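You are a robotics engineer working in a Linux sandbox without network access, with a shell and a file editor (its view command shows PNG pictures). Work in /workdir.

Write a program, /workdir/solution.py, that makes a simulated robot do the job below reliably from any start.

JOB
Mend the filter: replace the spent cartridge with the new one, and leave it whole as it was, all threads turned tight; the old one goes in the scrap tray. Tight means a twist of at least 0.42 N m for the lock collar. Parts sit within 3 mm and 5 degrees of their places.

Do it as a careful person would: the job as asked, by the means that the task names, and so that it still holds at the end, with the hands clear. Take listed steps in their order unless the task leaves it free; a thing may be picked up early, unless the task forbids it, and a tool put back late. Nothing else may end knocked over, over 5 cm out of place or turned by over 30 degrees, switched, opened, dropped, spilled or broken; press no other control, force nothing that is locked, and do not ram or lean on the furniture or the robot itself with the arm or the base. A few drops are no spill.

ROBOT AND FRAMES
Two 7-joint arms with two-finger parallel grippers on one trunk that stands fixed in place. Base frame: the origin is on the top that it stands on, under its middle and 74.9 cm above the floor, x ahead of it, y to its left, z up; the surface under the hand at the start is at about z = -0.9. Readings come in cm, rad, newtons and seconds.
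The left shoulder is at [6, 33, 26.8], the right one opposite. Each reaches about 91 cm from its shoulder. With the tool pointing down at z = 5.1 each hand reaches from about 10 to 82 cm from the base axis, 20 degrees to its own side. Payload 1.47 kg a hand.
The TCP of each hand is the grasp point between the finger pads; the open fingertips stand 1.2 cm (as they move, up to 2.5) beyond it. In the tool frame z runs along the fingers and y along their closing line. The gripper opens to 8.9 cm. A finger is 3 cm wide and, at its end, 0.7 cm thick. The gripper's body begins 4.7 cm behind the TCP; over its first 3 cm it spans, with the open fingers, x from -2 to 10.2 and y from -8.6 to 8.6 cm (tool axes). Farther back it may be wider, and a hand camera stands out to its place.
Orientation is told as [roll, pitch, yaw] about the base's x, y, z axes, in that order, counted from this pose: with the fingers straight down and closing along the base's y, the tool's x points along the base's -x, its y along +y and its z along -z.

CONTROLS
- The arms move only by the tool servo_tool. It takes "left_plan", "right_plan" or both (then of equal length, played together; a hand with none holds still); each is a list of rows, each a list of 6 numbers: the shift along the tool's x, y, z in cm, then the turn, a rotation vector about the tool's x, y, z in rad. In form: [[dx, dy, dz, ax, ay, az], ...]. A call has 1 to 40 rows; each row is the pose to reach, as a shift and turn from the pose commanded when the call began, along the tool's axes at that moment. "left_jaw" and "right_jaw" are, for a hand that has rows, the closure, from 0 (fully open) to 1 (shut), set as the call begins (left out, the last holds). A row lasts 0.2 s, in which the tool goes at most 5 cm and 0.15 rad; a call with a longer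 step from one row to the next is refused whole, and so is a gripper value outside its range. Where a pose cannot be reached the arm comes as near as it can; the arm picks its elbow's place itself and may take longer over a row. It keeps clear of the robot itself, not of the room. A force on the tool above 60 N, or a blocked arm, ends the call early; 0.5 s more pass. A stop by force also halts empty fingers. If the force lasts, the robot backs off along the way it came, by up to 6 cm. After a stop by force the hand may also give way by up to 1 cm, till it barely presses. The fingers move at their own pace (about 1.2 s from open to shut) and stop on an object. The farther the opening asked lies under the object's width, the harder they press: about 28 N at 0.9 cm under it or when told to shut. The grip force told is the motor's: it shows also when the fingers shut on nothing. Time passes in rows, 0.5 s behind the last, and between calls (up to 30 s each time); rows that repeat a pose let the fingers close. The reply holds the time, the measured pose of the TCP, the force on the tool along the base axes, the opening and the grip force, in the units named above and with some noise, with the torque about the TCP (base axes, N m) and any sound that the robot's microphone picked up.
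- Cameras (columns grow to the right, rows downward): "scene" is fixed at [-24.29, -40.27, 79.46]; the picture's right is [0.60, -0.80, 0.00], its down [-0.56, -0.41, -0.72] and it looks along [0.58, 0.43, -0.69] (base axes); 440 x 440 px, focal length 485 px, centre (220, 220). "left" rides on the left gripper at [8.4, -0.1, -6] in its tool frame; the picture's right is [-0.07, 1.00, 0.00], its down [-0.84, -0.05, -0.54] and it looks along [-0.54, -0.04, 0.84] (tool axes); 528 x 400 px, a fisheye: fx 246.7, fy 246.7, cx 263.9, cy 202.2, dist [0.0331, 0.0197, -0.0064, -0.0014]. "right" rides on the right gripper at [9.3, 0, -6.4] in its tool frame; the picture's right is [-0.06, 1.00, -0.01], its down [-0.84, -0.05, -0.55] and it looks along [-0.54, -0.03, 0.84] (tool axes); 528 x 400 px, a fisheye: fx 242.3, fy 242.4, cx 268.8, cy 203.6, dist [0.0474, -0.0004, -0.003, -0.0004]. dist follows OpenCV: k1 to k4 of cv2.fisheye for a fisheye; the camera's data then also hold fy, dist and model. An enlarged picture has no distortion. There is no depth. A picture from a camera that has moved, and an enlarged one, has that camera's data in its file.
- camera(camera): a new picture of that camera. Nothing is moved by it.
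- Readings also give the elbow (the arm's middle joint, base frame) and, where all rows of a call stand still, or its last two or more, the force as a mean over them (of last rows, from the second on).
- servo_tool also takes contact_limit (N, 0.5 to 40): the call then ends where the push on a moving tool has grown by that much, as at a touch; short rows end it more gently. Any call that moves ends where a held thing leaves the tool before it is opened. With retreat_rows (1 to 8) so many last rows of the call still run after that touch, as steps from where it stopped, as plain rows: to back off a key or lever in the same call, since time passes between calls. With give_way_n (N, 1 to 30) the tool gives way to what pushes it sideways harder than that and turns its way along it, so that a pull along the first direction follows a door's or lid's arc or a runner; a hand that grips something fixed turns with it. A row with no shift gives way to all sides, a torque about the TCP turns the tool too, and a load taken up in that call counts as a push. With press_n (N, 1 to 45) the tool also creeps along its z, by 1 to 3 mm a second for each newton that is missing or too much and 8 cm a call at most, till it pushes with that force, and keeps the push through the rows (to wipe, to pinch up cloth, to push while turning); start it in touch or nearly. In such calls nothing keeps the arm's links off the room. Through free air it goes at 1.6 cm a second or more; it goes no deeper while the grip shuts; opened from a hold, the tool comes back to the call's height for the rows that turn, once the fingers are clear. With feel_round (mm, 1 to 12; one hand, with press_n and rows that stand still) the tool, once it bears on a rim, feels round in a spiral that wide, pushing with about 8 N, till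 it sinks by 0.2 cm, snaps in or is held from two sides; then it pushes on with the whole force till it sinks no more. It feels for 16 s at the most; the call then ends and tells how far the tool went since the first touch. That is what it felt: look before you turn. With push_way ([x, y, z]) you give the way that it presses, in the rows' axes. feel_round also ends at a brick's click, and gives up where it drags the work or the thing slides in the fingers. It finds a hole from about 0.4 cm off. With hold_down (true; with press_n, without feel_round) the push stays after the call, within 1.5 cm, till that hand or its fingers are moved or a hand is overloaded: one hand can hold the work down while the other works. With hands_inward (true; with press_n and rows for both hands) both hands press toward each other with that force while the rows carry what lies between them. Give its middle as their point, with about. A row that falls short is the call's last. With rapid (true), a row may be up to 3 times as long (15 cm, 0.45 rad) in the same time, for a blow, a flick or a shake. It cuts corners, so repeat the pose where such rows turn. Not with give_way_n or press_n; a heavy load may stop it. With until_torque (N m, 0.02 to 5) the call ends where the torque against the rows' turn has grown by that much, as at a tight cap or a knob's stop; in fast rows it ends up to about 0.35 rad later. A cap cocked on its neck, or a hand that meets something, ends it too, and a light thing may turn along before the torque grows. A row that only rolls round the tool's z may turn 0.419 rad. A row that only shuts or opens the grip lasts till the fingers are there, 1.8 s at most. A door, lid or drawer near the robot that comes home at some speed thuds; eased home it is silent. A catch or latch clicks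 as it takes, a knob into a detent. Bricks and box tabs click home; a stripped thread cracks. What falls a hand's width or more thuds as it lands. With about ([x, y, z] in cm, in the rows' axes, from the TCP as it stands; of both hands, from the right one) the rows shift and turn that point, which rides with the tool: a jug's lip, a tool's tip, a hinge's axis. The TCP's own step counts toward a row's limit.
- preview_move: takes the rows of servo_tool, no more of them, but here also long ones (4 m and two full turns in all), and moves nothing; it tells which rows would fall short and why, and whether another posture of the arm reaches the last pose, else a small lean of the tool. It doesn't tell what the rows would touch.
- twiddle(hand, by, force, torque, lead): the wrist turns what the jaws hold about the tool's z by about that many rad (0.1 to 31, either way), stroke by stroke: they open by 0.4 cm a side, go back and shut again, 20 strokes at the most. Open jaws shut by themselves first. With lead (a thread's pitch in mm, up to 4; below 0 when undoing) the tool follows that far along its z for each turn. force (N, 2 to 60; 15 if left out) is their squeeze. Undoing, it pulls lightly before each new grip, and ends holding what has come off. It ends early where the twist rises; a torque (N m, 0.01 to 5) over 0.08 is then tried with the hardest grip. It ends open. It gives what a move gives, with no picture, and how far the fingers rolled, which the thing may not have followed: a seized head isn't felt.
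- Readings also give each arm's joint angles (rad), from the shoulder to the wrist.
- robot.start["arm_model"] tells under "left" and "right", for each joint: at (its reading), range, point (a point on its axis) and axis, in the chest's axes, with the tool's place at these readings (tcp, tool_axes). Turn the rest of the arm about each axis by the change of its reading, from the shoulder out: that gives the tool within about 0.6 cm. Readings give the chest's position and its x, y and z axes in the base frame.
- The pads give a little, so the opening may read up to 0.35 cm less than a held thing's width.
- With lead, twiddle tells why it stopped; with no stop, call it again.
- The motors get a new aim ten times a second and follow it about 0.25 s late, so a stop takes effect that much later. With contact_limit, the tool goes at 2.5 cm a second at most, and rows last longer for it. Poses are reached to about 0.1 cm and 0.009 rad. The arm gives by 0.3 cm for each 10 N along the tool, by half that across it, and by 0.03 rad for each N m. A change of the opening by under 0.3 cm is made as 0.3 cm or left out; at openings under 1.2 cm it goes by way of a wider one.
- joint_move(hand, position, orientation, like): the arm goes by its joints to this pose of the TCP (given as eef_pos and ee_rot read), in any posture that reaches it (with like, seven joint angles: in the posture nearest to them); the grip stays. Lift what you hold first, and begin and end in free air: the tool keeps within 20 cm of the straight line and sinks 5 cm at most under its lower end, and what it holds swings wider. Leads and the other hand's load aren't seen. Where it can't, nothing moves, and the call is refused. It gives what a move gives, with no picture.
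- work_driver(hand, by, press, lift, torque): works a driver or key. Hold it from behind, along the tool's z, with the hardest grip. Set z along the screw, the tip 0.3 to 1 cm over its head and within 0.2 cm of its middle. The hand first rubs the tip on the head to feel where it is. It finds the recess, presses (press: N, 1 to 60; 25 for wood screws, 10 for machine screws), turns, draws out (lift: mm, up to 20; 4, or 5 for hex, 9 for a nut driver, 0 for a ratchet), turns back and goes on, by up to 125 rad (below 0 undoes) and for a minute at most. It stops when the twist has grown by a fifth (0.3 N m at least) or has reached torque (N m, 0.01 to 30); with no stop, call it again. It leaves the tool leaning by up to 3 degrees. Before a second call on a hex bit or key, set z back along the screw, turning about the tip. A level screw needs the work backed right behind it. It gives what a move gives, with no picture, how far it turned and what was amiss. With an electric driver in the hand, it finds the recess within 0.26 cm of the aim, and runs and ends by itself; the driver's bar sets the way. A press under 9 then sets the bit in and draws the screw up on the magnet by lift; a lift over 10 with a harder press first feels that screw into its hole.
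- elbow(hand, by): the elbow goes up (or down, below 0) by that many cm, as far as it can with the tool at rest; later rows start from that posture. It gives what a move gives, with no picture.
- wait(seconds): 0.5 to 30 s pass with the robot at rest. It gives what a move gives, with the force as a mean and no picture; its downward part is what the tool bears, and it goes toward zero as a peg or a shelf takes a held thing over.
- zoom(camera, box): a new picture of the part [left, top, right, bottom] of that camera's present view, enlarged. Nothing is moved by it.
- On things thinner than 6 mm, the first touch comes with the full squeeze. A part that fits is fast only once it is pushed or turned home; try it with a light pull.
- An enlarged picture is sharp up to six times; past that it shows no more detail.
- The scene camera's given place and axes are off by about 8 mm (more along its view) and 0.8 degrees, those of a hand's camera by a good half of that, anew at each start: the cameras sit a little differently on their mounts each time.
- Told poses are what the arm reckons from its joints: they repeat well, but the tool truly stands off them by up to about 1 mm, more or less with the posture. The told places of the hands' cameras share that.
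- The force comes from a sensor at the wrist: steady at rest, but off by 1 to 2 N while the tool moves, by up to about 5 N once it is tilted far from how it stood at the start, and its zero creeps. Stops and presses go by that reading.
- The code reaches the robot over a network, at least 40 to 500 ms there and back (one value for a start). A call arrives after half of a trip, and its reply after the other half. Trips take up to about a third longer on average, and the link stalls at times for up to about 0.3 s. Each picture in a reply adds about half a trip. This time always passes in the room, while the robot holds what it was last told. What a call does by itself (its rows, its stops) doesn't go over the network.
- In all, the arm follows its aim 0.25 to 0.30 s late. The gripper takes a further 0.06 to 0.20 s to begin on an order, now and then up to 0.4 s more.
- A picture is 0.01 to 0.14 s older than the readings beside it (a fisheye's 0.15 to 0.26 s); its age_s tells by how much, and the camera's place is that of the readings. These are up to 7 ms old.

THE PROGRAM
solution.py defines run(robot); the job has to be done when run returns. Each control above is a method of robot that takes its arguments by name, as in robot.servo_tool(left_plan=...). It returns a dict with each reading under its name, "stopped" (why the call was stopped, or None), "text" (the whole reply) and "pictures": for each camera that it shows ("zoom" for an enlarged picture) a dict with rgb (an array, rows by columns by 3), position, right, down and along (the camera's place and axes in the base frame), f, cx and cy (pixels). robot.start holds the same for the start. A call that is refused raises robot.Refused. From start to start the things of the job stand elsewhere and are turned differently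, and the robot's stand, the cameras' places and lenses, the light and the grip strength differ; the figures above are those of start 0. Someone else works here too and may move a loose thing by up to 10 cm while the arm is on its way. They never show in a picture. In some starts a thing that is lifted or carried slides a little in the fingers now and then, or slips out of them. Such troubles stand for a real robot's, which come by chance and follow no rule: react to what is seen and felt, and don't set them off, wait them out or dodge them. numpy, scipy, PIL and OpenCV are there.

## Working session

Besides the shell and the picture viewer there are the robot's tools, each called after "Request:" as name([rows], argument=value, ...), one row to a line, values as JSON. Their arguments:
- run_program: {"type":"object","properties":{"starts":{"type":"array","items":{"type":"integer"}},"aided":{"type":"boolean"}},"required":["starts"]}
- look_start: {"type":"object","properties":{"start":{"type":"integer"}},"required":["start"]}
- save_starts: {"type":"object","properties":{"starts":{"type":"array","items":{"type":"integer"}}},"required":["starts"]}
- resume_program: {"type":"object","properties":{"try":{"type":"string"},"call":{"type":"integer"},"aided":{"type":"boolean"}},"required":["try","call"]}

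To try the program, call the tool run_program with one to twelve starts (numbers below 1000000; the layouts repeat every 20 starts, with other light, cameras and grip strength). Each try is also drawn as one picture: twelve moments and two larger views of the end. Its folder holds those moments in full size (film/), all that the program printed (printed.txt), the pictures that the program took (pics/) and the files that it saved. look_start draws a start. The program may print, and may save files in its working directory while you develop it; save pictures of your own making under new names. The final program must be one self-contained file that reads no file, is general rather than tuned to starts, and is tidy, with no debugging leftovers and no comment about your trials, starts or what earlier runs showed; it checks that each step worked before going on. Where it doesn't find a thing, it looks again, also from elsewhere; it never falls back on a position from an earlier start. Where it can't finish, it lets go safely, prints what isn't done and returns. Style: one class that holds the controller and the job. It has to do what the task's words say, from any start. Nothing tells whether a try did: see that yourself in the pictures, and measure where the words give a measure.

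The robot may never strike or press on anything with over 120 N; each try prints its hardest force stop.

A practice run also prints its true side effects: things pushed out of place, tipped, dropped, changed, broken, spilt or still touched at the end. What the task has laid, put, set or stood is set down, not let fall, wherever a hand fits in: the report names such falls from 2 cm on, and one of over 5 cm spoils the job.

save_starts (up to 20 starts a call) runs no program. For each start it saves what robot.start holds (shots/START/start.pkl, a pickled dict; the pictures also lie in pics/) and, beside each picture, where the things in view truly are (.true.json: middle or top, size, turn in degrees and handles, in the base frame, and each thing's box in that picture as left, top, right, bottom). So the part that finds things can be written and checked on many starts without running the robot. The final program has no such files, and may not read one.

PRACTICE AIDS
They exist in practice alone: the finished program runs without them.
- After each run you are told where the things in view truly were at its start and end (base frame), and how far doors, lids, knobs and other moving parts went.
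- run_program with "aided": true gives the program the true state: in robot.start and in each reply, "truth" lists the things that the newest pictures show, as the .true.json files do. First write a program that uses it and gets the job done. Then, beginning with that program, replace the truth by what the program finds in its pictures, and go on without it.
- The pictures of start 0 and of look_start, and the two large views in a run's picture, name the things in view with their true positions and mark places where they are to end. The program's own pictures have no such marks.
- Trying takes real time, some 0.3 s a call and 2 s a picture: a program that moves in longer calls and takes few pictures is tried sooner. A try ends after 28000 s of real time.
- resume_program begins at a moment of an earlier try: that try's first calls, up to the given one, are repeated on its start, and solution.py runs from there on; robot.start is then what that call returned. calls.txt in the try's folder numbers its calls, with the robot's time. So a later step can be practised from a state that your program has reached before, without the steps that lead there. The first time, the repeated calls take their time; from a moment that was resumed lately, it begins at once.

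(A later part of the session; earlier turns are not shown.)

```bash
cd /workdir && cat dev/p0_head.py dev/p0d_consts.py dev/p0b_vision.py dev/p0c_parts.py
```

```text
"""Replaces the cartridge of the shower filter.

Lengths are in cm and angles in rad. A hand's pose is the vector [x, y, z, azimuth, lean]: the camera's
side of the hand faces the azimuth, and the wrist leans that way from upright by the lean. The filter's
measures are those of a filter with a collar 6 cm wide; the size of the real one is measured.
"""
import contextlib

import cv2
import numpy as np
from scipy import ndimage, optimize
from scipy.spatial.transform import Rotation

UP = np.array([0.0, 0.0, 1.0])
FINGERS_DOWN = np.diag([-1.0, 1.0, -1.0])
SHOULDER = {"left": np.array([6.0, 33.0]), "right": np.array([6.0, -33.0])}
SIDE = {"left": 1.0, "right": -1.0}
FULL_GAP = 8.9
SHOULDER_HEIGHT, ARM_LENGTH = 26.8, 63.5
WRIST, WRIST_OFFSET = 24.7, 7.6
MAX_ROWS = 40
HIGH = 38.0


def heading(azimuth):
    return np.array([np.cos(azimuth), np.sin(azimuth)])


def bearing(vector):
    return np.arctan2(vector[1], vector[0])


def nearest_turn(angle, near):
    """The angle, changed by whole turns to lie nearest to another."""
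    return near + (angle - near + np.pi) % (2 * np.pi) - np.pi


def axes_of(pose):
    """The tool's axes, as columns, at a pose."""
    return Rotation.from_euler("yz", [-pose[4], pose[3] - np.pi]).as_matrix() @ FINGERS_DOWN


def raised(pose, by):
    return pose + np.array([0.0, 0.0, by, 0.0, 0.0])


def line(start, end, step, turn=0.135):
    """Evenly spaced poses that lead from one pose to another."""
    way = end - start
    count = max(1, int(np.ceil(max(np.linalg.norm(way[:3]) / step, np.linalg.norm(way[3:]) / turn))))
    return list(np.linspace(start, end, count + 1)[1:])


def project(view, points):
    """The pixels at which a view shows points of the base frame."""
    local = (np.atleast_2d(points) - view["position"]) @ view["axes"]
    if view.get("model") == "fisheye":
        radius = np.maximum(np.hypot(local[:, 0], local[:, 1]), 1e-9)
        angle = np.minimum(np.arctan2(radius, local[:, 2]), 1.5)
        gain = angle * np.polyval([*view["dist"][::-1], 1.0], angle ** 2) / radius
    else:
        gain = 1.0 / np.maximum(local[:, 2], 0.1)
    return local[:, :2] * gain[:, None] * [view["f"], view.get("fy", view["f"])] + [view["cx"], view["cy"]]


def rays(view, pixels):
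    """The unit directions, in the base frame, in which a view's pixels look."""
    flat = (np.atleast_2d(pixels) - [view["cx"], view["cy"]]) / [view["f"], view.get("fy", view["f"])]
    radius = np.maximum(np.linalg.norm(flat, axis=1), 1e-9)
    angle = np.arctan(radius)
    if view.get("model") == "fisheye":
        for _ in range(8):
            angle = radius / np.polyval([*view["dist"][::-1], 1.0], angle ** 2)
    return np.c_[flat * (np.sin(angle) / radius)[:, None], np.cos(angle)] @ view["axes"].T


def on_level(view, pixels, z):
    """Where the pixels' rays meet the level plane at the height z."""
    ways = rays(view, pixels)
    return view["position"] + ways * ((z - view["position"][2]) / np.minimum(ways[:, 2:], -1e-3))


NEW, SPENT, SCREEN, BOWL = "new cartridge", "spent cartridge", "screen", "bowl"
# Each part is round. Its outline runs through corners (height, radius, colour), where the colour says
# whether the stretch up to that corner has the part's telling colour (1), hasn't (-1) or may have (0).
CARTRIDGE = np.array([(0.0, 0.0, 0), (0.05, 1.85, -1), (1.35, 1.83, -1), (5.0, 1.82, 1), (5.85, 1.85, -1), (6.1, 1.62, -1),
                      (6.2, 1.0, -1), (6.65, 1.02, 0), (8.6, 1.02, -1), (8.78, 0.85, -1), (8.8, 0.0, -1)])
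SHAPE = {NEW: CARTRIDGE,
         SPENT: np.abs(CARTRIDGE),
         SCREEN: np.array([(0.0, 0.0, 0), (0.01, 1.1, 0), (0.02, 1.45, 1), (0.65, 1.43, 1), (2.2, 1.43, -1), (2.85, 1.45, 1),
                           (2.99, 1.33, 1), (3.0, 0.0, 1)]),
         BOWL: np.array([(0.0, 0.0, 0), (0.01, 2.95, 0), (1.95, 2.95, 0), (2.0, 2.25, 1), (2.5, 2.25, 1), (7.8, 2.25, -1),
                         (8.2, 2.25, -1), (8.68, 1.95, -1), (8.7, 0.95, -1), (10.1, 0.95, 0), (10.19, 0.85, -1), (10.2, 0.0, -1)])}
LIKELY = 0.12
SEAT = {NEW: 4.0, SPENT: 4.0, SCREEN: 10.2, BOWL: 5.2}
GRIP = {NEW: 6.6, SPENT: 6.6, SCREEN: 3.3, BOWL: 7.8}
WIDTH = {NEW: 3.7, SPENT: 3.7, SCREEN: 2.9, BOWL: 4.5}
COLLAR_WIDTH, COLLAR_HEIGHT, PITCH = 6.0, 5.1, 0.3
COLLAR_LEAN = 0.83
TIGHT = 0.8
PAD = np.array([-0.4, 0.0, 1.3])
FINGERTIP = 2.45
# The robot's own pillars on the table: (x, y, radius, top).
PILLARS = [(0.0, 0.0, 5.0, 14.0), (4.5, 0.0, 3.5, 13.0), (-1.0, 0.0, 3.0, 80.0), (6.0, 33.0, 10.0, 35.0), (6.0, -33.0, 10.0, 35.0)]
# Balls that fill the gripper and the wrist, in the tool's axes: (x, y, z, radius).
HAND = np.array([(0, 6.5, -5.8, 2.0), (0, -6.5, -5.8, 2.0), (0, 3, -7, 2.5), (0, -3, -7, 2.5), (9.3, 0, -7, 2.3),
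                 (5.5, 0, -10, 2.5), (-3.6, 0, -10, 2.5), (0, 0, -12, 4.5), (0, 0, -18, 5.0), (0, 0, -25, 6.0)])


RIVETS = np.array([[5.0, 3.5], [-5.0, 3.5], [-5.0, -3.5], [5.0, -3.5]])
RIVET_HEIGHT = 0.65
PLATE_HALF = np.array([6.0, 4.5])
FILTER_HEIGHT = 15.4


def tones(view):
    """Redness, blueness and lightness of each pixel, as logarithms against the table's colour."""
    light = np.log(cv2.GaussianBlur(view["rgb"].astype(np.float32), (0, 0), 0.7) + 8.0)
    level = light.min(axis=2)
    low, high = np.percentile(level, [65, 90])
    light -= np.median(light[(level >= low) & (level <= high)], axis=0)
    return light[..., 0] - light[..., 1], light[..., 2] - light[..., 1], light.mean(axis=2)


def plan_grid(middle, reach, step):
    """The [x, y] of the cells of a square plan."""
    ticks = np.arange(-reach, reach + step / 2, step)
    return np.dstack(np.meshgrid(ticks, ticks)) + middle[:2]


def from_above(view, image, cells, z):
    """What an image of the view holds for the cells of a plan at the height z; zero outside of it."""
    flat = cells.reshape(-1, 2)
    pixels = project(view, np.c_[flat, np.full(len(flat), z)]).reshape(cells.shape).astype(np.float32)
    return cv2.remap(image.astype(np.float32), pixels, None, cv2.INTER_LINEAR)


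def disc(radius):
    return cv2.getStructuringElement(cv2.MORPH_ELLIPSE, (2 * radius + 1, 2 * radius + 1))


def peaks(score, apart, least):
    """Index arrays of the local maxima of a score, best first."""
    rows, columns = np.nonzero((score == ndimage.maximum_filter(score, 2 * apart + 1)) & (score > least))
    kept = []
    for index in np.argsort(-score[rows, columns]):
        if all(np.hypot(rows[index] - rows[other], columns[index] - columns[other]) > apart for other in kept):
            kept.append(index)
    return rows[kept], columns[kept]


def matched_points(views):
    """Points in space, from the features that two successive views share."""
    sift = cv2.SIFT_create(contrastThreshold=0.02)
    features = [sift.detectAndCompute(cv2.cvtColor(view["rgb"], cv2.COLOR_RGB2GRAY), None) for view in views]
    points = []
    for one, two, (keys1, marks1), (keys2, marks2) in zip(views, views[1:], features, features[1:]):
        if min(len(keys1), len(keys2)) < 2:
            continue
        for best, second in cv2.BFMatcher().knnMatch(marks1, marks2, k=2):
            if best.distance < 0.85 * second.distance:
                ways = np.c_[rays(one, keys1[best.queryIdx].pt)[0], -rays(two, keys2[best.trainIdx].pt)[0]]
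                base = two["position"] - one["position"]
                depths = np.linalg.lstsq(ways, base, rcond=None)[0]
                if np.linalg.norm(ways @ depths - base) < 0.8 and 15.0 < depths.min() < 100.0:
                    points.append(one["position"] + depths[0] * ways[:, 0])
    return np.reshape(points, (-1, 3))


def find_leaflet(views):
    """The leaning face of the leaflet: a point on it, its normal, its level direction and half its width."""
    points = matched_points(views)
    points = points[(points[:, 2] > 0.0) & (points[:, 2] < 32.0)]
    chance, face = np.random.default_rng(0), points[:0]
    for _ in range(1500 if len(points) >= 3 else 0):
        first, second, third = points[chance.choice(len(points), 3, replace=False)]
        normal = np.cross(second - first, third - first)
        normal /= max(np.linalg.norm(normal), 1e-9)
        if 0.25 < abs(normal[2]) < 0.8:
            near = points[np.abs((points - first) @ normal) < 0.6]
            face = near if len(near) > len(face) else face
    if len(face) < 20:
        return None
    normal = np.linalg.svd(face - face.mean(axis=0))[2][2]
    normal *= np.sign(normal[2])
    level = np.cross(UP, normal) / np.linalg.norm(normal[:2])
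    low, high = np.percentile((face - face.mean(axis=0)) @ level, [2, 98])
    return {"point": face.mean(axis=0) + level * (low + high) / 2, "normal": normal, "level": level,
            "half": max(46.0 - (high - low) / 2, (high - low) / 2 + 4.0)}


def find_plates(views):
    """The places that may be the filter's dark blue plate, likeliest first."""
    cells = plan_grid(np.array([35.0, 0.0]), 45.0, 0.5)
    dark, seen = np.zeros(cells.shape[:2]), np.full(cells.shape[:2], 0.5)
    for view in views:
        red, blue, light = tones(view)
        dark += from_above(view, (light < -0.4) * np.clip((blue - red + 0.1) / 0.3, 0.0, 1.0), cells, 0.0)
        seen += from_above(view, np.ones_like(light), cells, 0.0)
    score = cv2.filter2D(dark / seen, -1, disc(14) / disc(14).sum())
    return cells[peaks(score, 14, 0.15)]


def find_tray(views, table):
    """The red tray's middle, the direction of one side and its half sizes; None if no view shows it whole."""
    found = []
    for view in views:
        mask = cv2.morphologyEx((tones(view)[0] > 0.45).astype(np.uint8), cv2.MORPH_OPEN, disc(2))
        for outline in cv2.findContours(mask, cv2.RETR_EXTERNAL, cv2.CHAIN_APPROX_NONE)[0]:
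            rim = on_level(view, outline[:, 0], table + 2.6)[:, :2].astype(np.float32)
            middle, size, angle = cv2.minAreaRect(rim)
            if 9.0 < min(size) and max(size) < 18.0 and cv2.contourArea(rim) > 0.7 * size[0] * size[1]:
                slant = np.linalg.norm(middle - view["position"][:2]) / (view["position"][2] - table)
                found.append((slant, {"middle": np.array(middle), "turn": np.radians(angle), "half": np.array(size) / 2,
                                      "top": table + 3.2}))
    return min(found, key=lambda pair: pair[0])[1] if found else None


def find_rivets(view, near):
    """The pixels of the small bright discs on dark ground around a place on the table."""
    cells = plan_grid(near, 9.5, 0.05)
    light = from_above(view, tones(view)[2], cells, 0.0)
    bright = np.clip(cv2.morphologyEx(light, cv2.MORPH_TOPHAT, disc(11)) / 0.3 - 0.3, 0.0, 1.0)
    core = np.pad(disc(8), 6).astype(np.float32)
    ring = disc(14) - np.pad(disc(9), 5).astype(np.float32)
    score = cv2.GaussianBlur(cv2.filter2D(bright, -1, core / core.sum() - 1.5 * ring / ring.sum()), (0, 0), 1.0)
    places = cells[peaks(score, 20, 0.45)]
    return project(view, np.c_[places, np.zeros(len(places))])


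def rivet_places(x, y, table, turn, scale):
    flat = [x, y] + scale * RIVETS @ [heading(turn), heading(turn + np.pi / 2)]
    return np.c_[flat, np.full(4, table + scale * RIVET_HEIGHT)]


def match_rivets(views, near):
    """A rough [x, y, table, turn, scale] of the plate, and (view, rivet's number, pixel) of each rivet seen."""
    spots = [(view, pixel) for view in views for pixel in find_rivets(view, near)]
    if len(spots) < 3:
        return None, []
    places = np.array([on_level(view, pixel, 0.0)[0, :2] for view, pixel in spots])
    middles = plan_grid(near, 3.0, 0.4).reshape(-1, 2)
    best, plate = -1.0, None
    for turn in np.arange(0.0, np.pi, 0.05):
        for scale in (0.88, 0.94, 1.0, 1.06, 1.12):
            corners = middles[:, None] + rivet_places(0, 0, 0, turn, scale)[:, :2]
            score = np.exp(-((corners[:, :, None] - places) ** 2).sum(axis=3)).sum(axis=(1, 2))
            if score.max() > best:
                best, plate = score.max(), np.r_[middles[score.argmax()], -RIVET_HEIGHT, turn, scale]
    gaps = np.linalg.norm(places[:, None] - rivet_places(*plate)[:, :2], axis=2)
    return plate, [(view, gap.argmin(), pixel) for (view, pixel), gap in zip(spots, gaps) if gap.min() < 1.6]


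def corrected(view, error):
    """The view with the camera shifted and turned on its mount by an error in the tool's axes."""
    (place, axes), tool = view["told"], view["tool"][1]
    return dict(view, position=place + tool @ error[:3], axes=Rotation.from_rotvec(tool @ error[3:]).as_matrix() @ axes)


def fit_plate(plate, sightings, top=None):
    """Fits the plate and the camera's mount error to the rivets seen, and to the filter's top if it was felt."""
    def misses(values):
        corners = rivet_places(*values[:5])
        return np.array([(on_level(corrected(view, values[5:]), pixel, corners[0, 2])[0] - corners[number])[:2]
                         for view, number, pixel in sightings])

    def residuals(values):
        felt = 0.0 if top is None else (values[2] + FILTER_HEIGHT * values[4] - top) / 0.03
        soft = np.arcsinh(misses(values).ravel() / 0.05)
        return np.r_[soft, values[5:8] / 0.4, values[8:] / 0.008, felt]

    values = optimize.least_squares(residuals, np.r_[plate, np.zeros(6)], x_scale=[1, 1, 1, .1, .1, 1, 1, 1, .02, .02, .02]).x
    return values[:5], values[5:], int((np.linalg.norm(misses(values), axis=1) < 0.2).sum())


def colour_mask(view, name):
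    """How well each pixel matches a part's telling colour, from 0 to 1."""
    red, blue, light = tones(view)
    margins = {NEW: (blue - red - 0.25, blue - 0.1),
               SPENT: (red - blue - 0.3, 0.55 - red),
               SCREEN: (-red - 0.22, -red - 2.0 * blue),
               BOWL: ((-light - 1.0) / 3.0, 0.3 - red + blue)}[name]
    return np.clip(0.5 + np.minimum(*margins) / 0.1, 0.0, 1.0)


def round_points(view, spots, feet, axes):
    """Spots (height, radius, angle from the camera's side) on a round part, for each of several feet and axes.

    A part's axis is as long as the scale of the filter."""
    side = np.cross(axes, view["position"] - feet)
    side /= np.linalg.norm(side, axis=1, keepdims=True)
    frames = np.stack([axes, np.cross(side, axes), side * np.linalg.norm(axes[0])], axis=1)
    return feet[:, None] + np.c_[spots[:, 0], spots[:, 1:2] * heading(spots[:, 2]).T] @ frames


def visible_spots(view, shape, foot, axis):
    """The spots of a part that the camera sees: on its surface, with their colours, and on its edges, with their ways."""
    eye = view["position"] - foot
    eye = np.array([eye @ axis, np.linalg.norm(np.cross(eye, axis)), 0.0]) / (axis @ axis)
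    surface, edges = [], []
    for start, end in zip(shape, shape[1:]):
        count = int(np.ceil(np.linalg.norm((end - start)[:2]) / 0.35))
        for height, radius, _ in np.linspace(start, end, 2 * count + 1)[1::2]:
            surface += [(height, radius, angle, end[2]) for angle in np.linspace(-3.0, 3.0, int(9 * radius) + 1)]
            if abs(end[1] - start[1]) < 0.05:
                grazing = np.arccos(min(radius / eye[1], 1.0))
                edges += [(height, radius, sign * grazing, 0.02, 0.0, 0.0) for sign in (1, -1)]
        edges += [(*end[:2], angle, 0.0, 0.0, 0.02) for angle in np.linspace(-3.0, 3.0, int(16 * end[1]))]

    def seen(spots):
        points = np.c_[spots[:, 0], (spots[:, 1:2] + 0.04) * heading(spots[:, 2]).T]
        sight = points + np.geomspace(0.005, 0.6, 16)[:, None, None] * (eye - points)
        inside = np.linalg.norm(sight[..., 1:], axis=2) < np.interp(sight[..., 0], shape[:, 0], shape[:, 1])
        return spots[~inside.any(axis=0)]

    return seen(np.array(surface)), seen(np.array(edges))


def slopes(view, blur):
    """The gradients of the picture's three colours, across and down."""
    light = cv2.GaussianBlur(np.log(view["rgb"].astype(np.float32) + 20.0), (0, 0), blur)
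    return [cv2.Sobel(light, -1, *way) * blur / 8.0 for way in ((1, 0), (0, 1))]


def agreement(view, mask, gradients, spots, feet, axes):
    """How well the picture agrees with a part at each of several places: in colour and in edges, each 1 at best."""
    def pixels(spots):
        return project(view, round_points(view, spots, feet, axes).reshape(-1, 3)).reshape(len(feet), -1, 2).astype(np.float32)

    surface, edges = spots
    coloured, plain = surface[:, 3] > 0, surface[:, 3] < 0
    colour = cv2.remap(mask, pixels(surface), None, cv2.INTER_LINEAR) @ (coloured / (coloured.sum() + 1) - plain / (plain.sum() + 1))
    places = pixels(edges)
    ways = pixels(edges[:, :3] + edges[:, 3:]) - places
    ways /= np.linalg.norm(ways, axis=2, keepdims=True) + 1e-6
    right, down = (cv2.remap(gradient, places, None, cv2.INTER_LINEAR) for gradient in gradients)
    across = np.linalg.norm(right * ways[..., 1:] - down * ways[..., :1], axis=2)
    along = np.linalg.norm(right * ways[..., :1] + down * ways[..., 1:], axis=2)
    return colour, (np.maximum(across - 2.0 * along, 0.0) / (across + 0.04)).mean(axis=1)


def fit_part(view, mask, shape, place, start, spread):
    """Searches the values, round a start, that place() turns into feet and axes. Gives the best score, foot and axis."""
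    chance = np.random.default_rng(0)
    values = start + np.r_[np.zeros((1, len(start))), chance.uniform(-1.0, 1.0, (100 * len(start), len(start)))] * spread
    pixel = np.linalg.norm(place(values)[0][0] - view["position"]) / view["f"]
    for blur, shrink in ((0.12, 0.25), (0.1, 0.12), (0.07, 0.06), (0.05, 0.03), (0.035, 0.015), (0.035, 0.0)):
        feet, axes = place(values)
        spots = visible_spots(view, shape, feet[0], axes[0])
        colour, edges = agreement(view, mask, slopes(view, max(blur / pixel, 0.7)), spots, feet, axes)
        best = np.argsort(-edges - 0.5 * colour)[:10]
        values = np.r_[values[best], chance.normal(np.repeat(values[best], 5 * len(start), axis=0), shrink * np.array(spread))]
    fit_part.last = colour[best[0]], edges[best[0]]  #DBG
    return colour[best[0]] * edges[best[0]], feet[best[0]], axes[best[0]]


def colour_patches(view, mask, z):
    """The places, at the height z, of the mask's patches that are of a part's size, largest first."""
    _, _, boxes, pixels = cv2.connectedComponentsWithStats(cv2.morphologyEx((mask > 0.5).astype(np.uint8), cv2.MORPH_OPEN, disc(1)))
    if len(pixels) < 2:
        return []
    places = on_level(view, pixels[1:], z)
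    areas = boxes[1:, 4] * (np.linalg.norm(places - view["position"], axis=1) / view["f"]) ** 2
    return [places[index] for index in np.argsort(-areas) if 1.0 < areas[index] < 60.0][:4]
```

```bash
cd /workdir && cat dev/p1_arm.py dev/p2_room.py dev/p3_find.py
```

```text
class FilterMender:
    """Controls the arms, finds the parts and does the job. A step that fails raises RuntimeError."""

    def __init__(self, robot):
        self.robot = robot
        self.state = dict(robot.start)
        self.hand = "right"
        self.aim, self.azimuth, self.mount, self.mount_error = {}, {}, {}, {}
        for self.hand in SIDE:
            place, axes = self.aim[self.hand] = self.measured()
            wrist = bearing(place[:2] - SHOULDER[self.hand]) + SIDE[self.hand] * self.reading("joint angles")[6]
            self.azimuth[self.hand] = nearest_turn(bearing(axes[:, 0]), wrist)
            lens = robot.start["pictures"][self.hand]
            self.mount[self.hand] = dict(lens, position=(lens["position"] - place) @ axes,
                                         axes=axes.T @ np.c_[lens["right"], lens["down"], lens["along"]])
            self.mount_error[self.hand] = np.zeros(6)
        self.table, self.scale = 0.0, 1.0
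        self.leaflet = self.tray = self.plate = self.axis = None
        self.parts = {}
        self.held = self.hold = None
        self.collar_offset, self.loose_turn = np.zeros(2), 0.0

    # ---------------------------------------------------------------- the arm

    def reading(self, name):
        return np.array(self.state[f"{self.hand}_{name}"], float)

    def measured(self):
        return self.reading("eef_pos"), Rotation.from_euler("xyz", self.reading("ee_rot")).as_matrix() @ FINGERS_DOWN

    def pose(self):
        """The pose at which the working hand is aimed."""
        place, axes = self.aim[self.hand]
        azimuth = nearest_turn(bearing(axes[:, 1]) + np.pi / 2, self.azimuth[self.hand])
        return np.r_[place, azimuth, np.arctan2(-axes[2, 0], -axes[2, 2])]

    def play(self, path, gap=None, **options):
        """Leads the hand through the poses, a row each. Tells whether it reached the last one unstopped."""
        if gap is not None:
            options[f"{self.hand}_jaw"] = float(np.clip(1.0 - gap / FULL_GAP, 0.0, 1.0))
        for first in range(0, len(path), MAX_ROWS):
            part = [self.pose(), *path[first:first + MAX_ROWS]]
            place, axes = self.aim[self.hand]
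            rows = [np.r_[(pose[:3] - place) @ axes, Rotation.from_matrix(axes.T @ axes_of(pose)).as_rotvec()].tolist()
                    for pose in part[1:]]
            self.state.update(self.robot.servo_tool(**{f"{self.hand}_plan": rows}, **options))
            if not self.follow_aim(part, yielded="press_n" in options):
                self.log("  short", part[-1], self.pose(), str(self.state["stopped"]).replace("the force on the tool changed by as much as was asked", "TOUCH|").split("|")[0][:250])  #DBG
                return False
        return True

    def follow_aim(self, path, yielded):
        """Keeps track of the commanded pose, from which the next rows count."""
        place, axes = self.measured()

        def miss(pose):
            return np.r_[place - pose[:3], 8.0 * Rotation.from_matrix(axes @ axes_of(pose).T).as_rotvec()]

        arrived = not self.state["stopped"] and np.linalg.norm(miss(path[-1])) < 0.6
        last = path[-1] if arrived else min(path, key=lambda pose: np.linalg.norm(miss(pose)))
        self.azimuth[self.hand] = last[3]
        self.aim[self.hand] = place, axes
        if arrived and not yielded:
            loaded = self.reading("gripper_force") > 5.0 and last[4] > 0.1
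            drift = (0.0 if loaded else 0.3) * miss(last)
            self.aim[self.hand] = last[:3] + drift[:3], Rotation.from_rotvec(drift[3:] / 8.0).as_matrix() @ axes_of(last)
        return arrived

    def move(self, *poses, step=4.0, rest=0, **options):
        """Goes straight from pose to pose, then rests for some rows."""
        path = [self.pose()]
        for pose in poses:
            path += line(path[-1], np.asarray(pose, float), step)
        return self.play(path[1:] + [path[-1]] * rest, **options)

    def raise_elbow(self):
        """Brings the elbow back up if it has swung out, which keeps the forearm clear of the table's things."""
        place, axes = self.measured()
        forward = bearing(place[:2] - WRIST * axes[:2, 2] - SHOULDER[self.hand])
        out = (self.reading("elbow")[:2] - SHOULDER[self.hand]) @ heading(forward + np.pi / 2)
        if abs(out) > 7.0:
            with contextlib.suppress(self.robot.Refused):
                self.state.update(self.robot.elbow(hand=self.hand, by=30.0))
                self.log("  elbow", out, self.reading("elbow"), self.reading("joint angles"), self.measured()[0] - place, self.state["stopped"])  #DBG

    def set_gap(self, gap):
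        """Drives the fingers toward an opening and returns the one at which they stop."""
        jaw = float(np.clip(1.0 - gap / FULL_GAP, 0.0, 1.0))
        self.state.update(self.robot.servo_tool(**{f"{self.hand}_plan": [[0.0] * 6], f"{self.hand}_jaw": jaw}))
        return float(self.reading("finger_gap"))

    # ---------------------------------------------------------------- the camera

    def photograph(self, point=None, reach=8.0):
        """A picture from the working hand: the whole view, or what lies within reach of a point, enlarged."""
        place, axes = self.measured()
        if point is None:
            view = self.robot.camera(camera=self.hand)["pictures"][self.hand]
        else:
            lens = self.mount[self.hand]
            local = (point - place) @ axes
            height, width = lens["rgb"].shape[:2]
            half = min(lens["f"] * reach / np.linalg.norm(local - lens["position"]), height / 2 - 1)
            middle = np.clip(project(lens, local)[0], half, [width - half, height - half])
            box = np.r_[middle - half, middle + half].tolist()
            view = self.robot.zoom(camera=self.hand, box=box)["pictures"]["zoom"]
        view = dict(view, tool=(place, axes), told=(view["position"], np.c_[view["right"], view["down"], view["along"]]))
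        self.dump(view)  #DBG
        return corrected(view, self.mount_error[self.hand])

    # ---------------------------------------------------------------- keeping clear

    def height(self, over_table):
        """The z of a height on the filter."""
        return self.table + self.scale * over_table

    def room_around(self, points, ignore=()):
        """The distance of each point from the nearest known thing on the table."""
        pillars = list(PILLARS)
        if self.plate and "filter" not in ignore:
            pillars += [(*self.axis, 2.7 * self.scale, self.height(5.2)), (*self.axis, 3.5 * self.scale, self.height(2.0))]
        for name, (foot, axis) in self.parts.items():
            if name != self.held and name not in ignore:
                for height, radius, _ in SHAPE[name]:
                    x, y, z = foot + height * axis
                    pillars.append((x, y, radius * self.scale, z + radius * np.linalg.norm(axis[:2])))
        pillars = np.array(pillars)
        aside = np.linalg.norm(points[:, None, :2] - pillars[:, :2], axis=2) - pillars[:, 2]
        room = np.maximum(aside, points[:, 2:] - pillars[:, 3]).min(axis=1)
        for name, box in (("filter", self.plate), ("tray", self.tray)):
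            if box and name not in ignore:
                offset = (points[:, :2] - box["middle"]) @ np.c_[heading(box["turn"]), heading(box["turn"] + np.pi / 2)]
                room = np.minimum(room, np.maximum((np.abs(offset) - box["half"]).max(axis=1), points[:, 2] - box["top"]))
        if self.leaflet:
            offset = points - self.leaflet["point"]
            room = np.minimum(room, np.max([offset @ self.leaflet["normal"] - 1.0, points[:, 2] - 29.0,
                                            np.abs(offset @ self.leaflet["level"]) - self.leaflet["half"]], axis=0))
        return room

    def finger_balls(self, gap=None):
        half = (self.reading("finger_gap") if gap is None else gap) / 2
        return [(0.0, side * (half + out), z, radius) for side in (1, -1)
                for out, z, radius in ((0.0, 1.0, 1.5), (0.6, -1.2, 1.7), (1.6, -3.4, 1.9))]

    def clearance(self, pose, gap=None, ignore=()):
        """The least distance between the hand at a pose, with what it holds, and the things on the table."""
        balls = self.finger_balls(gap)
        if self.held:
            foot, axis = self.hold
            balls += [(*(foot + (height + 0.7 * radius) * axis), radius * self.scale) for height, radius, _ in SHAPE[self.held]]
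        balls = np.r_[HAND, balls]
        return (self.room_around(pose[:3] + balls[:, :3] @ axes_of(pose).T, ignore) - balls[:, 3]).min()

    def overreach(self, pose):
        """How far a pose lies beyond the arm's reach; below zero within it."""
        along = axes_of(pose)[:, 2]
        way = pose[:3] - WRIST * along - np.r_[SHOULDER[self.hand], SHOULDER_HEIGHT]
        return np.hypot(way @ along, np.linalg.norm(np.cross(way, along)) - WRIST_OFFSET) - ARM_LENGTH

    def lifted_to(self, pose, level):
        """The pose raised to a level, and drawn toward the shoulder as far as the arm's reach asks."""
        lifted = raised(pose, max(level - pose[2], 0.0))
        excess = self.overreach(lifted) - max(self.overreach(pose), 0.0)
        lifted[:2] += max(excess, 0.0) * heading(bearing(SHOULDER[self.hand] - pose[:2]))
        return lifted

    def travel(self, goal, **options):
        """Goes to a pose on the lowest way that keeps clear of everything."""
        self.raise_elbow()
        start, goal = self.pose(), np.asarray(goal, float)
        needed = min(2.5, self.clearance(start), self.clearance(goal)) - 0.1
        for level in np.arange(min(start[2], goal[2], HIGH), HIGH + 1.0):
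            corners = [self.lifted_to(pose, level) for pose in (start, goal)]
            if all(self.clearance(pose) >= needed for pose in line(*corners, 1.5)):
                break
        return self.move(*corners, goal, step=2.5 if self.held else 4.0, **options)

    def best_pose(self, place, gap=None, ignore=(), lean=0.0):
        """The pose at a place with the hand turned so that it has room, and as little as need be."""
        middle = bearing(place[:2] - SHOULDER[self.hand])
        poses = [np.r_[place, middle + turn, lean] for turn in np.arange(-2.1, 2.15, 0.15)]
        now = self.pose()[3]
        return max(poses, key=lambda pose: min(self.clearance(pose, gap, ignore), 3.0) - 0.1 * abs(pose[3] - now))

    def free_place(self, keep_off=None):
        """A place near the filter where a part can stand with room for the hand, and off a range of azimuths."""
        places = plan_grid(self.axis, 30.0, 1.5).reshape(-1, 2)
        offsets = places - self.axis
        reach = np.linalg.norm(places - SHOULDER[self.hand], axis=1)
        room = self.room_around(np.c_[places, np.full(len(places), self.table + 1.0)], ignore=["filter"])
        away = np.linalg.norm(offsets, axis=1)
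        score = np.min([room, away - 5.0, reach - 15.0, 72.0 - reach, places[:, 0] - 6.0], axis=0).clip(max=9.5)
        if keep_off is not None:
            swept = np.vstack([radius * heading(keep_off).T for radius in (8.0, 16.0)])
            score = np.minimum(score, np.linalg.norm(offsets[:, None] - swept, axis=2).min(axis=1) - 2.0)
        return places[np.argmax(score - 0.1 * away)]

    # ---------------------------------------------------------------- finding things

    def lookouts(self):
        """Leads the hand from one high viewpoint to the next."""
        for x, y, azimuth in ((28, -22, 2.9), (25, -5, 3.1), (25, 12, 3.3), (36, 14, 1.6), (42, 0, 0.4), (38, -20, -0.8)):
            self.travel([x, y, HIGH, azimuth, 0.0], rest=2)
            yield

    def survey(self):
        """Finds the leaflet, the tray and roughly the filter. Gives the views taken."""
        views = []
        for _ in self.lookouts():
            views.append(self.photograph())
            if len(views) >= 3:
                self.leaflet, self.tray = find_leaflet(views), find_tray(views, self.table)
                places = find_plates(views)
                places = places[self.room_around(np.c_[places, np.zeros(len(places))], ["tray"]) > 6.0]
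                places = places[places[:, 0] > 10.0]
                if len(places) and self.leaflet and self.tray:
                    break
        if not len(places):
            raise RuntimeError("the filter wasn't found")
        self.axis = places[0]
        return views

    def feel_top(self, expected):
        """The z of what stands on the filter's axis, felt with the shut fingertips."""
        above = self.best_pose(np.r_[self.axis, expected + FINGERTIP + 3.0], gap=0.0)
        self.travel(above)
        self.set_gap(0.0)
        self.move(raised(above, -6.0), step=0.3, contact_limit=3)
        top = self.measured()[0][2] - FINGERTIP
        self.move(above)
        return top

    def measure_filter(self):
        """Finds the filter's axis and size, the table's height and the camera's error, by sight and by touch."""
        views = []
        for azimuth, along, across, z, lean in ((2.9, 0, 0, 25, 0), (1.9, 6, 0, 23, 0), (0.9, -3, 0, 27, 0),
                                                (-0.2, -2, 7, 23, 0), (-1.2, 0, -8, 24, 0), (-1.2, 12, 0, 20, 0.5)):
            place = self.axis + along * heading(azimuth) + across * heading(azimuth + np.pi / 2)
            self.travel([*place, z, azimuth, lean], rest=2)
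            views.append(self.photograph(np.r_[self.axis, 0.0], 9.0))
        plate, sightings = match_rivets(views, self.axis)
        if len(sightings) < 8:
            raise RuntimeError("the filter's plate wasn't made out")
        plate = fit_plate(plate, sightings)[0]
        self.set_plate(plate)
        top = self.feel_top(self.height(FILTER_HEIGHT))
        plate, self.mount_error[self.hand], agreeing = fit_plate(plate, sightings, top)
        self.log("plate", plate, self.mount_error[self.hand], agreeing, len(sightings))  #DBG
        if agreeing < 7:
            raise RuntimeError("the views of the filter don't agree")
        self.set_plate(plate)

    def set_plate(self, plate):
        self.fitted = plate  #DBG
        self.axis, self.table, self.scale = plate[:2], plate[2], plate[4]
        self.plate = {"middle": self.axis, "turn": plate[3], "half": PLATE_HALF * self.scale, "top": self.height(RIVET_HEIGHT)}
        self.parts[BOWL] = self.seat_of(BOWL)

    def seat_of(self, name):
        """The foot and axis of a part that sits in the filter."""
        return np.r_[self.axis, self.height(SEAT[name])], self.scale * UP

    def open_table(self, view, name):
        """Which pixels show the table where a part may stand, and not the fingers, other things or the room."""
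        rows, columns = view["rgb"].shape[:2]
        pixels = np.dstack(np.meshgrid(np.arange(2, columns, 4), np.arange(2, rows, 4)))
        flat = pixels.reshape(-1, 2)
        free = np.linalg.norm(on_level(view, flat, self.table)[:, :2] - self.axis, axis=1) < 55.0
        for z in (0.0, 2.0, 4.0, 7.0, 10.0, 13.0):
            free &= self.room_around(on_level(view, flat, self.table + z), [name, "tray"]) > 0.5
        place, axes = view["tool"]
        for *middle, radius in self.finger_balls():
            free &= np.linalg.norm(np.cross(rays(view, flat), place + axes @ middle - view["position"]), axis=1) > radius + 0.5
        return cv2.resize(free.reshape(pixels.shape[:2]).astype(np.float32), (columns, rows))

    def fit_loose(self, view, name, guesses=()):
        """The best match in a view for a part on the table: its score, foot and axis."""
        mask, free = colour_mask(view, name), self.open_table(view, name)
        places = [*guesses, *colour_patches(view, mask * free, self.height(2.5))]
        mask = np.minimum(mask, 0.5 + free)

        def standing(values):
            return np.c_[values, np.full(len(values), self.table)], np.tile(self.scale * UP, (len(values), 1))

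        fits = [fit_part(view, mask, SHAPE[name], standing, place[:2], [2.0, 2.0]) for place in places]
        fits = [fit for fit in fits if self.room_around(fit[1][None], [*SHAPE, "tray"])[0] > 0.5]
        best = max(fits, key=lambda fit: fit[0], default=(-1.0, None, None))
        self.log("  fit", name, len(self.views) - 1, *best)  #DBG
        return best

    def spot(self, name):
        """Looks for a loose part from where the hand is: where it was last, then all around."""
        def confirm(foot, axis):
            score, *place = self.fit_loose(self.photograph(foot + 2.5 * axis), name, [foot])
            if score > LIKELY:
                self.parts[name] = tuple(place)
            return score > LIKELY

        if name in self.parts and confirm(*self.parts[name]):
            return True
        score, *place = self.fit_loose(self.photograph(), name)
        return score > 0.03 and confirm(*place)

    def find(self, name):
        if not self.spot(name) and not any(self.spot(name) for _ in self.lookouts()):
            raise RuntimeError(f"the {name} wasn't found")

    def is_seated(self, name):
        return np.linalg.norm(self.parts[name][0][:2] - self.axis) < 1.0

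    def look_at_tray(self):
        tray = find_tray([self.photograph()], self.table)
        self.log("  tray", tray)  #DBG
        self.tray = tray or self.tray
        return tray is not None
```

```bash
cd /workdir && cat dev/p4_parts.py dev/p5_collar.py dev/p6_job.py dev/dbg.py
```

```text
    # ---------------------------------------------------------------- handling parts

    def opening_for(self, name):
        return WIDTH[name] * self.scale + 2.6

    def hover(self, name):
        """Brings the open hand over a part, also if that has moved, and gives the pose that grips it."""
        for _ in range(5):
            foot, axis = self.parts[name]
            seated = self.is_seated(name)
            grip = self.best_pose(foot + GRIP[name] * axis, self.opening_for(name), [name, SPENT, "filter"] if seated else [name])
            self.travel(raised(grip, (SHAPE[name][-1, 0] - GRIP[name]) * self.scale + 5.0), gap=self.opening_for(name), rest=2)
            if seated:
                self.photograph(foot + 2.5 * axis)  #DBG
                return grip
            self.find(name)
            shift = self.parts[name][0] - foot
            if np.linalg.norm(shift) < 1.0:
                return grip + np.r_[shift, 0.0, 0.0]
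        raise RuntimeError(f"the {name} doesn't keep still")

    def pick(self, name):
        """Grips a part and lifts it. Tells whether the hand holds it."""
        grip = self.hover(name)
        above = np.r_[grip[:2], self.pose()[2:]]
        self.move(above)
        width = WIDTH[name] * self.scale
        if not self.move(grip, step=0.5, contact_limit=5) or abs(self.set_gap(width - 1.0) - width) > 0.5:
            self.set_gap(self.opening_for(name))
            self.move(above)
            return False
        (foot, axis), (place, axes) = self.parts[name], self.measured()
        self.held, self.hold = name, (((foot - place) @ axes) * [1.0, 0.0, 1.0], axis @ axes)
        self.note("gripped")  #DBG
        lift = {BOWL: 10.5, SCREEN: 4.5}.get(name, 3.0) if self.is_seated(name) else 2.5
        self.move(raised(grip, 1.0), step=0.25)
        self.note("lifted")  #DBG
        self.move(raised(grip, lift * self.scale), step=1.0)
        return self.holding()

    def holding(self):
        """Tells whether the part is still between the fingers."""
        if self.held and self.reading("gripper_force") < 5.0:
            self.note("LOST")  #DBG
            self.parts[self.held] = np.r_[self.pose()[:2], self.table], self.scale * UP
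            self.held = None
            raise RuntimeError("lost")  #DBG
        return self.held is not None

    def carry(self, foot, over, ignore=()):
        """Brings the held part's foot to a height over a place, and gives the pose that would set it there."""
        self.note("carry")  #DBG
        down = self.best_pose(foot + self.hold[0][2] * UP, self.opening_for(self.held), ignore)
        down[:3] = foot - axes_of(down) @ self.hold[0]
        self.travel(raised(down, over), rest=2)
        self.note("carried")  #DBG
        return down

    def lower(self, down):
        """Goes down till the held part bears on something. Gives the height that is left to a pose."""
        near = raised(down, 1.5)
        self.play(line(self.pose(), near, 0.4) + line(near, raised(down, -0.8), 0.15), contact_limit=3)
        self.note("lowered")  #DBG
        return self.pose()[2] - down[2]

    def release(self, foot):
        """Lets go of the held part, which stands with its foot at a place, and lifts the hand off it."""
        name, self.held = self.held, None
        self.parts[name] = foot, self.scale * UP
        self.set_gap(self.opening_for(name))
        top = foot[2] + SHAPE[name][-1, 0] * self.scale
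        self.move(raised(self.pose(), top + 5.0 - self.pose()[2]), step=2.0, rest=2)
        self.photograph(foot + 2.5 * UP)  #DBG

    def set_down(self, foot, ignore=()):
        down = self.carry(foot, 4.5 if ignore else 2.5, ignore)
        if not self.holding():
            return False
        left = self.lower(down)
        self.log("  left", left)  #DBG
        self.release(foot)
        return True

    def park(self, keep_off=None):
        return self.set_down(np.r_[self.free_place(keep_off), self.table])

    def scrap(self):
        self.carry(np.r_[self.tray["middle"], self.table + 0.3], 9.0, ["tray"])
        self.look_at_tray()
        return self.set_down(np.r_[self.tray["middle"], self.table + 0.3], ["tray"])

    def insert(self):
        """Puts the held part in its seat and checks its height by touch."""
        name = self.held
        foot = self.seat_of(name)[0]
        down = self.carry(foot, {BOWL: 10.5, SCREEN: 4.5}.get(name, 3.0) * self.scale, [*SHAPE, "filter"])
        if not self.holding():
            return False
        self.log("  left", self.lower(down))
        for options in ({"press_n": 6, "give_way_n": 1}, {"press_n": 8, "feel_round": 6}, {"press_n": 8, "give_way_n": 1}):
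            self.play([self.pose()] * 20, **options)
            left = self.pose()[2] - down[2]
            self.log("  pressed", self.pose() - down)  #DBG
            if left < 0.3:
                break
        else:
            raise RuntimeError(f"the {name} doesn't go into its seat")
        self.note("seated")  #DBG
        self.release(foot)
        top = self.height(SEAT[name] + SHAPE[name][-1, 0])
        self.log("  top", self.feel_top(top) - top)
        return True

    def shift(self, name, put):
        """Takes a part and puts it away, as often as it needs."""
        if not any(self.pick(name) and put() for _ in range(5)):
            raise RuntimeError(f"the {name} couldn't be moved")

    # ---------------------------------------------------------------- the lock collar

    def collar_pose(self, azimuth, rise, back=0.0):
        """The pose with the pads on the collar, which stands higher than tight by the rise; or drawn back from it."""
        pose = np.r_[self.axis + self.collar_offset, self.height(COLLAR_HEIGHT) + rise, azimuth, COLLAR_LEAN]
        pose[:3] -= axes_of(pose) @ (PAD + back * UP)
        return pose

    def sweep(self, ignore=()):
        """The longest run of azimuths through which the hand can swing round the collar."""
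        def clear(azimuth):
            poses = [self.collar_pose(azimuth, rise, back) for rise, back in ((0.0, 0.0), (0.0, 3.0), (11.0, 3.0))]
            return all(self.clearance(pose, FULL_GAP, ignore) > 1.5 and self.overreach(pose) < 0.0 for pose in poses)

        ignore = [*ignore, "filter", *filter(self.is_seated, self.parts)]
        azimuths = bearing(self.axis - SHOULDER[self.hand]) + np.arange(-2.7, 2.75, 0.1)
        runs, count = ndimage.label([clear(azimuth) for azimuth in azimuths])
        return max((azimuths[runs == number][:18] for number in range(1, count + 1)), key=len, default=azimuths[:0])

    def reach_collar(self, end, rise):
        """Brings the open fingers round the collar at one end of their sweep. Gives the sweep's ends."""
        sweep = self.sweep()
        self.log("sweep", np.degrees(sweep[[0, -1]]).round() if len(sweep) else None)  #DBG
        if len(sweep) < 4:
            raise RuntimeError("there is no room to turn the collar")
        if not (self.travel(self.collar_pose(sweep[end], 11.0, 3.0), gap=FULL_GAP) and self.move(
                self.collar_pose(sweep[end], rise, 3.0), self.collar_pose(sweep[end], rise), step=0.5, contact_limit=8)):
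            raise RuntimeError("the hand doesn't reach the collar")
        self.raise_elbow()
        return sweep[0], sweep[-1]

    def grip_collar(self):
        """Shuts the fingers on the collar. It draws the hand to its middle, which tells the axis better."""
        before = self.measured()[0]
        if abs(self.set_gap(0.0) - COLLAR_WIDTH * self.scale) > 0.45:
            raise RuntimeError("the fingers missed the collar")
        place, axes = self.measured()
        self.collar_offset += 0.5 * ((place - before) @ axes[:, 1]) * axes[:2, 1]

    def swing(self, start, end, rises, **options):
        """Swings the hand round the filter's axis from one azimuth and rise to another."""
        count = int(np.ceil(abs(end - start) / 0.13)) + 1
        return self.play([self.collar_pose(*pair) for pair in np.linspace([start, rises[0]], [end, rises[1]], count)], **options)

    def leave_collar(self):
        self.set_gap(FULL_GAP)
        self.move(*(self.collar_pose(self.pose()[3], rise, 3.0) for rise in (1.0, 11.0)), step=2.0)

    def twist(self):
        """The torque on the hand about the filter's axis, in N m."""
        lever = (self.measured()[0] - np.r_[self.axis, 0.0]) / 100.0
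        return self.reading("ft_torque")[2] + np.cross(lever, self.reading("force"))[2]

    def collar_is_free(self, unloaded):
        """Tells by a light pull whether the gripped collar is off its thread."""
        pose = self.pose()
        self.move(raised(pose, 0.4), step=0.2, rest=2)
        pull = unloaded - self.reading("force")[2]
        self.log("  pull", pull, self.measured()[0][2] - pose[2], self.collar_offset, self.reading("force"), self.reading("joint angles"))  #DBG
        self.move(pose)
        return pull < 3.0

    def unscrew(self):
        """Turns the collar off its thread, and notes the turn that this surely took."""
        low, high = self.reach_collar(0, 0.0)
        lead = PITCH * (high - low) / (2 * np.pi)
        for stroke in range(int(40.0 / (high - low))):
            rise, unloaded = min(stroke * lead, self.scale), self.reading("force")[2]
            self.grip_collar()
            if not self.swing(low, high, (rise, rise + lead)):
                raise RuntimeError("the collar doesn't turn")
            if self.collar_is_free(unloaded):
                self.leave_collar()
                self.loose_turn = stroke * (high - low)
                return
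            self.set_gap(COLLAR_WIDTH * self.scale + 1.3)
            self.swing(high, low, (rise + lead, min(rise + lead, self.scale)))
            self.raise_elbow()
        raise RuntimeError("the collar doesn't come off")

    def screw_tight(self):
        """Screws the collar on: quickly through the turn that is known to be loose, then feeling the twist."""
        rise, turned, loose = 0.9 * self.scale, 0.0, self.loose_turn
        low, high = self.reach_collar(-1, rise)
        while turned < 40.0:
            azimuth, zero = high, self.twist()
            self.grip_collar()
            self.log("  stroke", turned, zero, self.twist(), self.reading("force"), self.reading("finger_gap"))  #DBG
            while azimuth > low + 0.01:
                twist = self.twist() - zero
                if twist > TIGHT and azimuth < high:
                    self.log("  tight", turned, twist, self.reading("force"))  #DBG
                    self.leave_collar()
                    return
                step = min(azimuth - low, max(loose - 0.7 - turned, 0.06 if twist < 0.2 else 0.02))
                lower = max(rise - PITCH * step / (2 * np.pi), 0.0)
                if not self.swing(azimuth, azimuth - step, (rise, lower), **({"until_torque": 0.4} if step > 0.1 else {})):
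                    step, loose = azimuth - self.pose()[3], 0.0
                azimuth, turned, rise = azimuth - step, turned + step, lower
                self.log("    ", turned, self.twist() - zero)  #DBG
            self.set_gap(COLLAR_WIDTH * self.scale + 1.3)
            self.swing(azimuth, high, (rise, rise))
            self.raise_elbow()
        raise RuntimeError("the collar doesn't come tight")

    # ---------------------------------------------------------------- the job

    def get_ready(self):
        """Parks the left hand aside and lifts the right one."""
        for self.hand, place, turned_back in (("left", (30.0, 54.0), -2.0), ("right", (33.0, -22.0), 0.0)):
            pose = self.pose()
            self.move(raised(pose, max(HIGH - pose[2], 0.0)), [*place, HIGH, turned_back if pose[3] < 0 else 2.8, 0.0])

    def look_around(self):
        views = self.survey()
        self.measure_filter()
        fits = [self.fit_loose(corrected(view, self.mount_error[self.hand]), NEW) for view in views]
        score, *place = max(fits, key=lambda fit: fit[0])
        if score > LIKELY:
            self.parts[NEW] = tuple(place)
        else:
            self.find(NEW)

    def make_room(self):
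        """Stands the new cartridge elsewhere if it is in the way of the hand that turns the collar."""
        self.hover(NEW)
        if len(self.sweep()) < min(13, len(self.sweep([NEW]))):
            self.shift(NEW, lambda: self.park(self.sweep([NEW])))

    def take_bowl_off(self):
        self.parts[SPENT], self.parts[SCREEN] = self.seat_of(SPENT), self.seat_of(SCREEN)
        self.shift(BOWL, self.park)

    def withdraw(self):
        self.move(raised(self.pose(), max(30.0 - self.pose()[2], 0.0)))
        self.photograph()  #DBG

    def mend(self):
        steps = [("get the hands ready", self.get_ready),
                 ("find the filter and the new cartridge", self.look_around),
                 ("make room round the filter", self.make_room),
                 ("unscrew the lock collar", self.unscrew),
                 ("take the bowl off", self.take_bowl_off),
                 ("take the screen off", lambda: self.shift(SCREEN, self.park)),
                 ("put the spent cartridge in the scrap tray", lambda: self.shift(SPENT, self.scrap)),
                 ("put the new cartridge in", lambda: self.shift(NEW, self.insert)),
                 ("put the screen back", lambda: self.shift(SCREEN, self.insert)),
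                 ("put the bowl back", lambda: self.shift(BOWL, self.insert)),
                 ("screw the lock collar tight", self.screw_tight)]
        steps = self.resume(steps)  #DBG
        try:
            while steps:
                self.checkpoint(steps)  #DBG
                steps[0][1]()
                steps.pop(0)
        except RuntimeError as error:
            print(f"Stopped: {error}. Not done: {'; '.join(words for words, _ in steps)}.")
        self.withdraw()


def run(robot):
    FilterMender(robot).mend()


import pickle as _pk, traceback as _tb
np.set_printoptions(precision=2, suppress=True, linewidth=220)
_TN = {NEW: "new cartridge", SPENT: "spent cartridge", SCREEN: "sediment screen", BOWL: "filter bowl"}
_M = []
class _Spy:
    def __init__(s, robot):
        s._r = robot; s.start = robot.start; s.Refused = robot.Refused; s.T = {}; s.f = open("log.txt", "w"); s.t = 0; s.see(robot.start)
    def log(s, *a):
        print(f"[{s._r._n} {s.t:.0f}]", *[round(float(x), 2) if isinstance(x, (float, np.floating)) else x for x in a], file=s.f, flush=True)
    def see(s, r):
        s.t = r.get("t", s.t); s.fresh = set()
        for t in r.get("truth") or []:
            if "centre" not in t: continue
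            o = s.T.get(t["name"]); s.fresh.add(t["name"])
            if o is None or np.linalg.norm(np.subtract(o["centre"], t["centre"])) > 0.15 or abs(o.get("tilt", 0) - t.get("tilt", 0)) > 1:
                s.log("      T", t["name"], t["centre"], "tilt", t.get("tilt"), t.get("foot_top_z"))
            if o is not None and np.linalg.norm(np.subtract(o["centre"], t["centre"])[:2]) > 0.6 and _M and t["name"] not in (_TN.get(_M[0].held), "lock collar"):
                s.log("! MOVED", t["name"], o["centre"], t["centre"], t.get("tilt"), "hand", _M[0].measured()[0])
            s.T[t["name"]] = t
        for l in r.get("text", "").split("\n"):
            if any(k in l for k in ("sound", "hear", "thud", "click", "crack", "slid", "slip")): s.log("      TEXT", l[:200])
    def __getattr__(s, n):
        f = getattr(s._r, n)
        def call(**k):
            r = f(**k); s.see(r); return r
        return call
def _dump(self, view):
    v = dict(view, rgb=None, T={k: v for k, v in self.robot.T.items() if k in self.robot.fresh}, n=self.robot._r._n, held=self.held, hold=self.hold, parts=dict(self.parts), plate=getattr(self, "fitted", None), tray=self.tray, err=self.mount_error[self.hand], leaflet=self.leaflet, gap=self.reading("finger_gap"))
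    self.views.append(v)
def _note(self, tag):
    place, axes = self.measured(); rel = None
    if self.held:
        self.photograph(place + axes @ (self.hold[0] + 2.5 * self.hold[1]), 6.0)
        t = self.robot.T.get(_TN[self.held])
        if t and _TN[self.held] in self.robot.fresh:
            rel = ((t["centre"] - place) @ axes - self.hold[0] - self.hold[1] * SHAPE[self.held][-1][0] / 2, t.get("tilt"))
    self.log("  ", tag, place, "F", self.reading("force"), "gap", self.reading("finger_gap"), self.reading("gripper_force"), "REL", rel)
def _checkpoint(self, steps):
    self.log("==", len(steps), steps[0][0], "call", self.robot._r._n - 1)
    _pk.dump({k: v for k, v in self.__dict__.items() if k != "robot"}, open(f"state{len(steps)}.pkl", "wb"))
def _resume(self, steps):
    _M.append(self)
    if not _RESUME: return steps
    self.__dict__.update(_pk.load(open(f"/workdir/runs/{_RESUME[0]}/state{_RESUME[1]}.pkl", "rb")))
    return steps[-int(_RESUME[1]):]
if _RESUME:
    def _init(self, robot): self.robot = robot
    FilterMender.__init__ = _init
FilterMender.checkpoint = _checkpoint; FilterMender.resume = _resume
FilterMender.dump = _dump; FilterMender.note = _note; FilterMender.log = lambda self, *a: self.robot.log(*a); FilterMender.views = []
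_run = run
def run(robot):
    spy = _Spy(robot)
    try: _run(spy)
    except Exception:
        spy.log(_tb.format_exc()); print(_tb.format_exc()[-600:])
    _pk.dump(FilterMender.views, open("views.pkl", "wb"))
```

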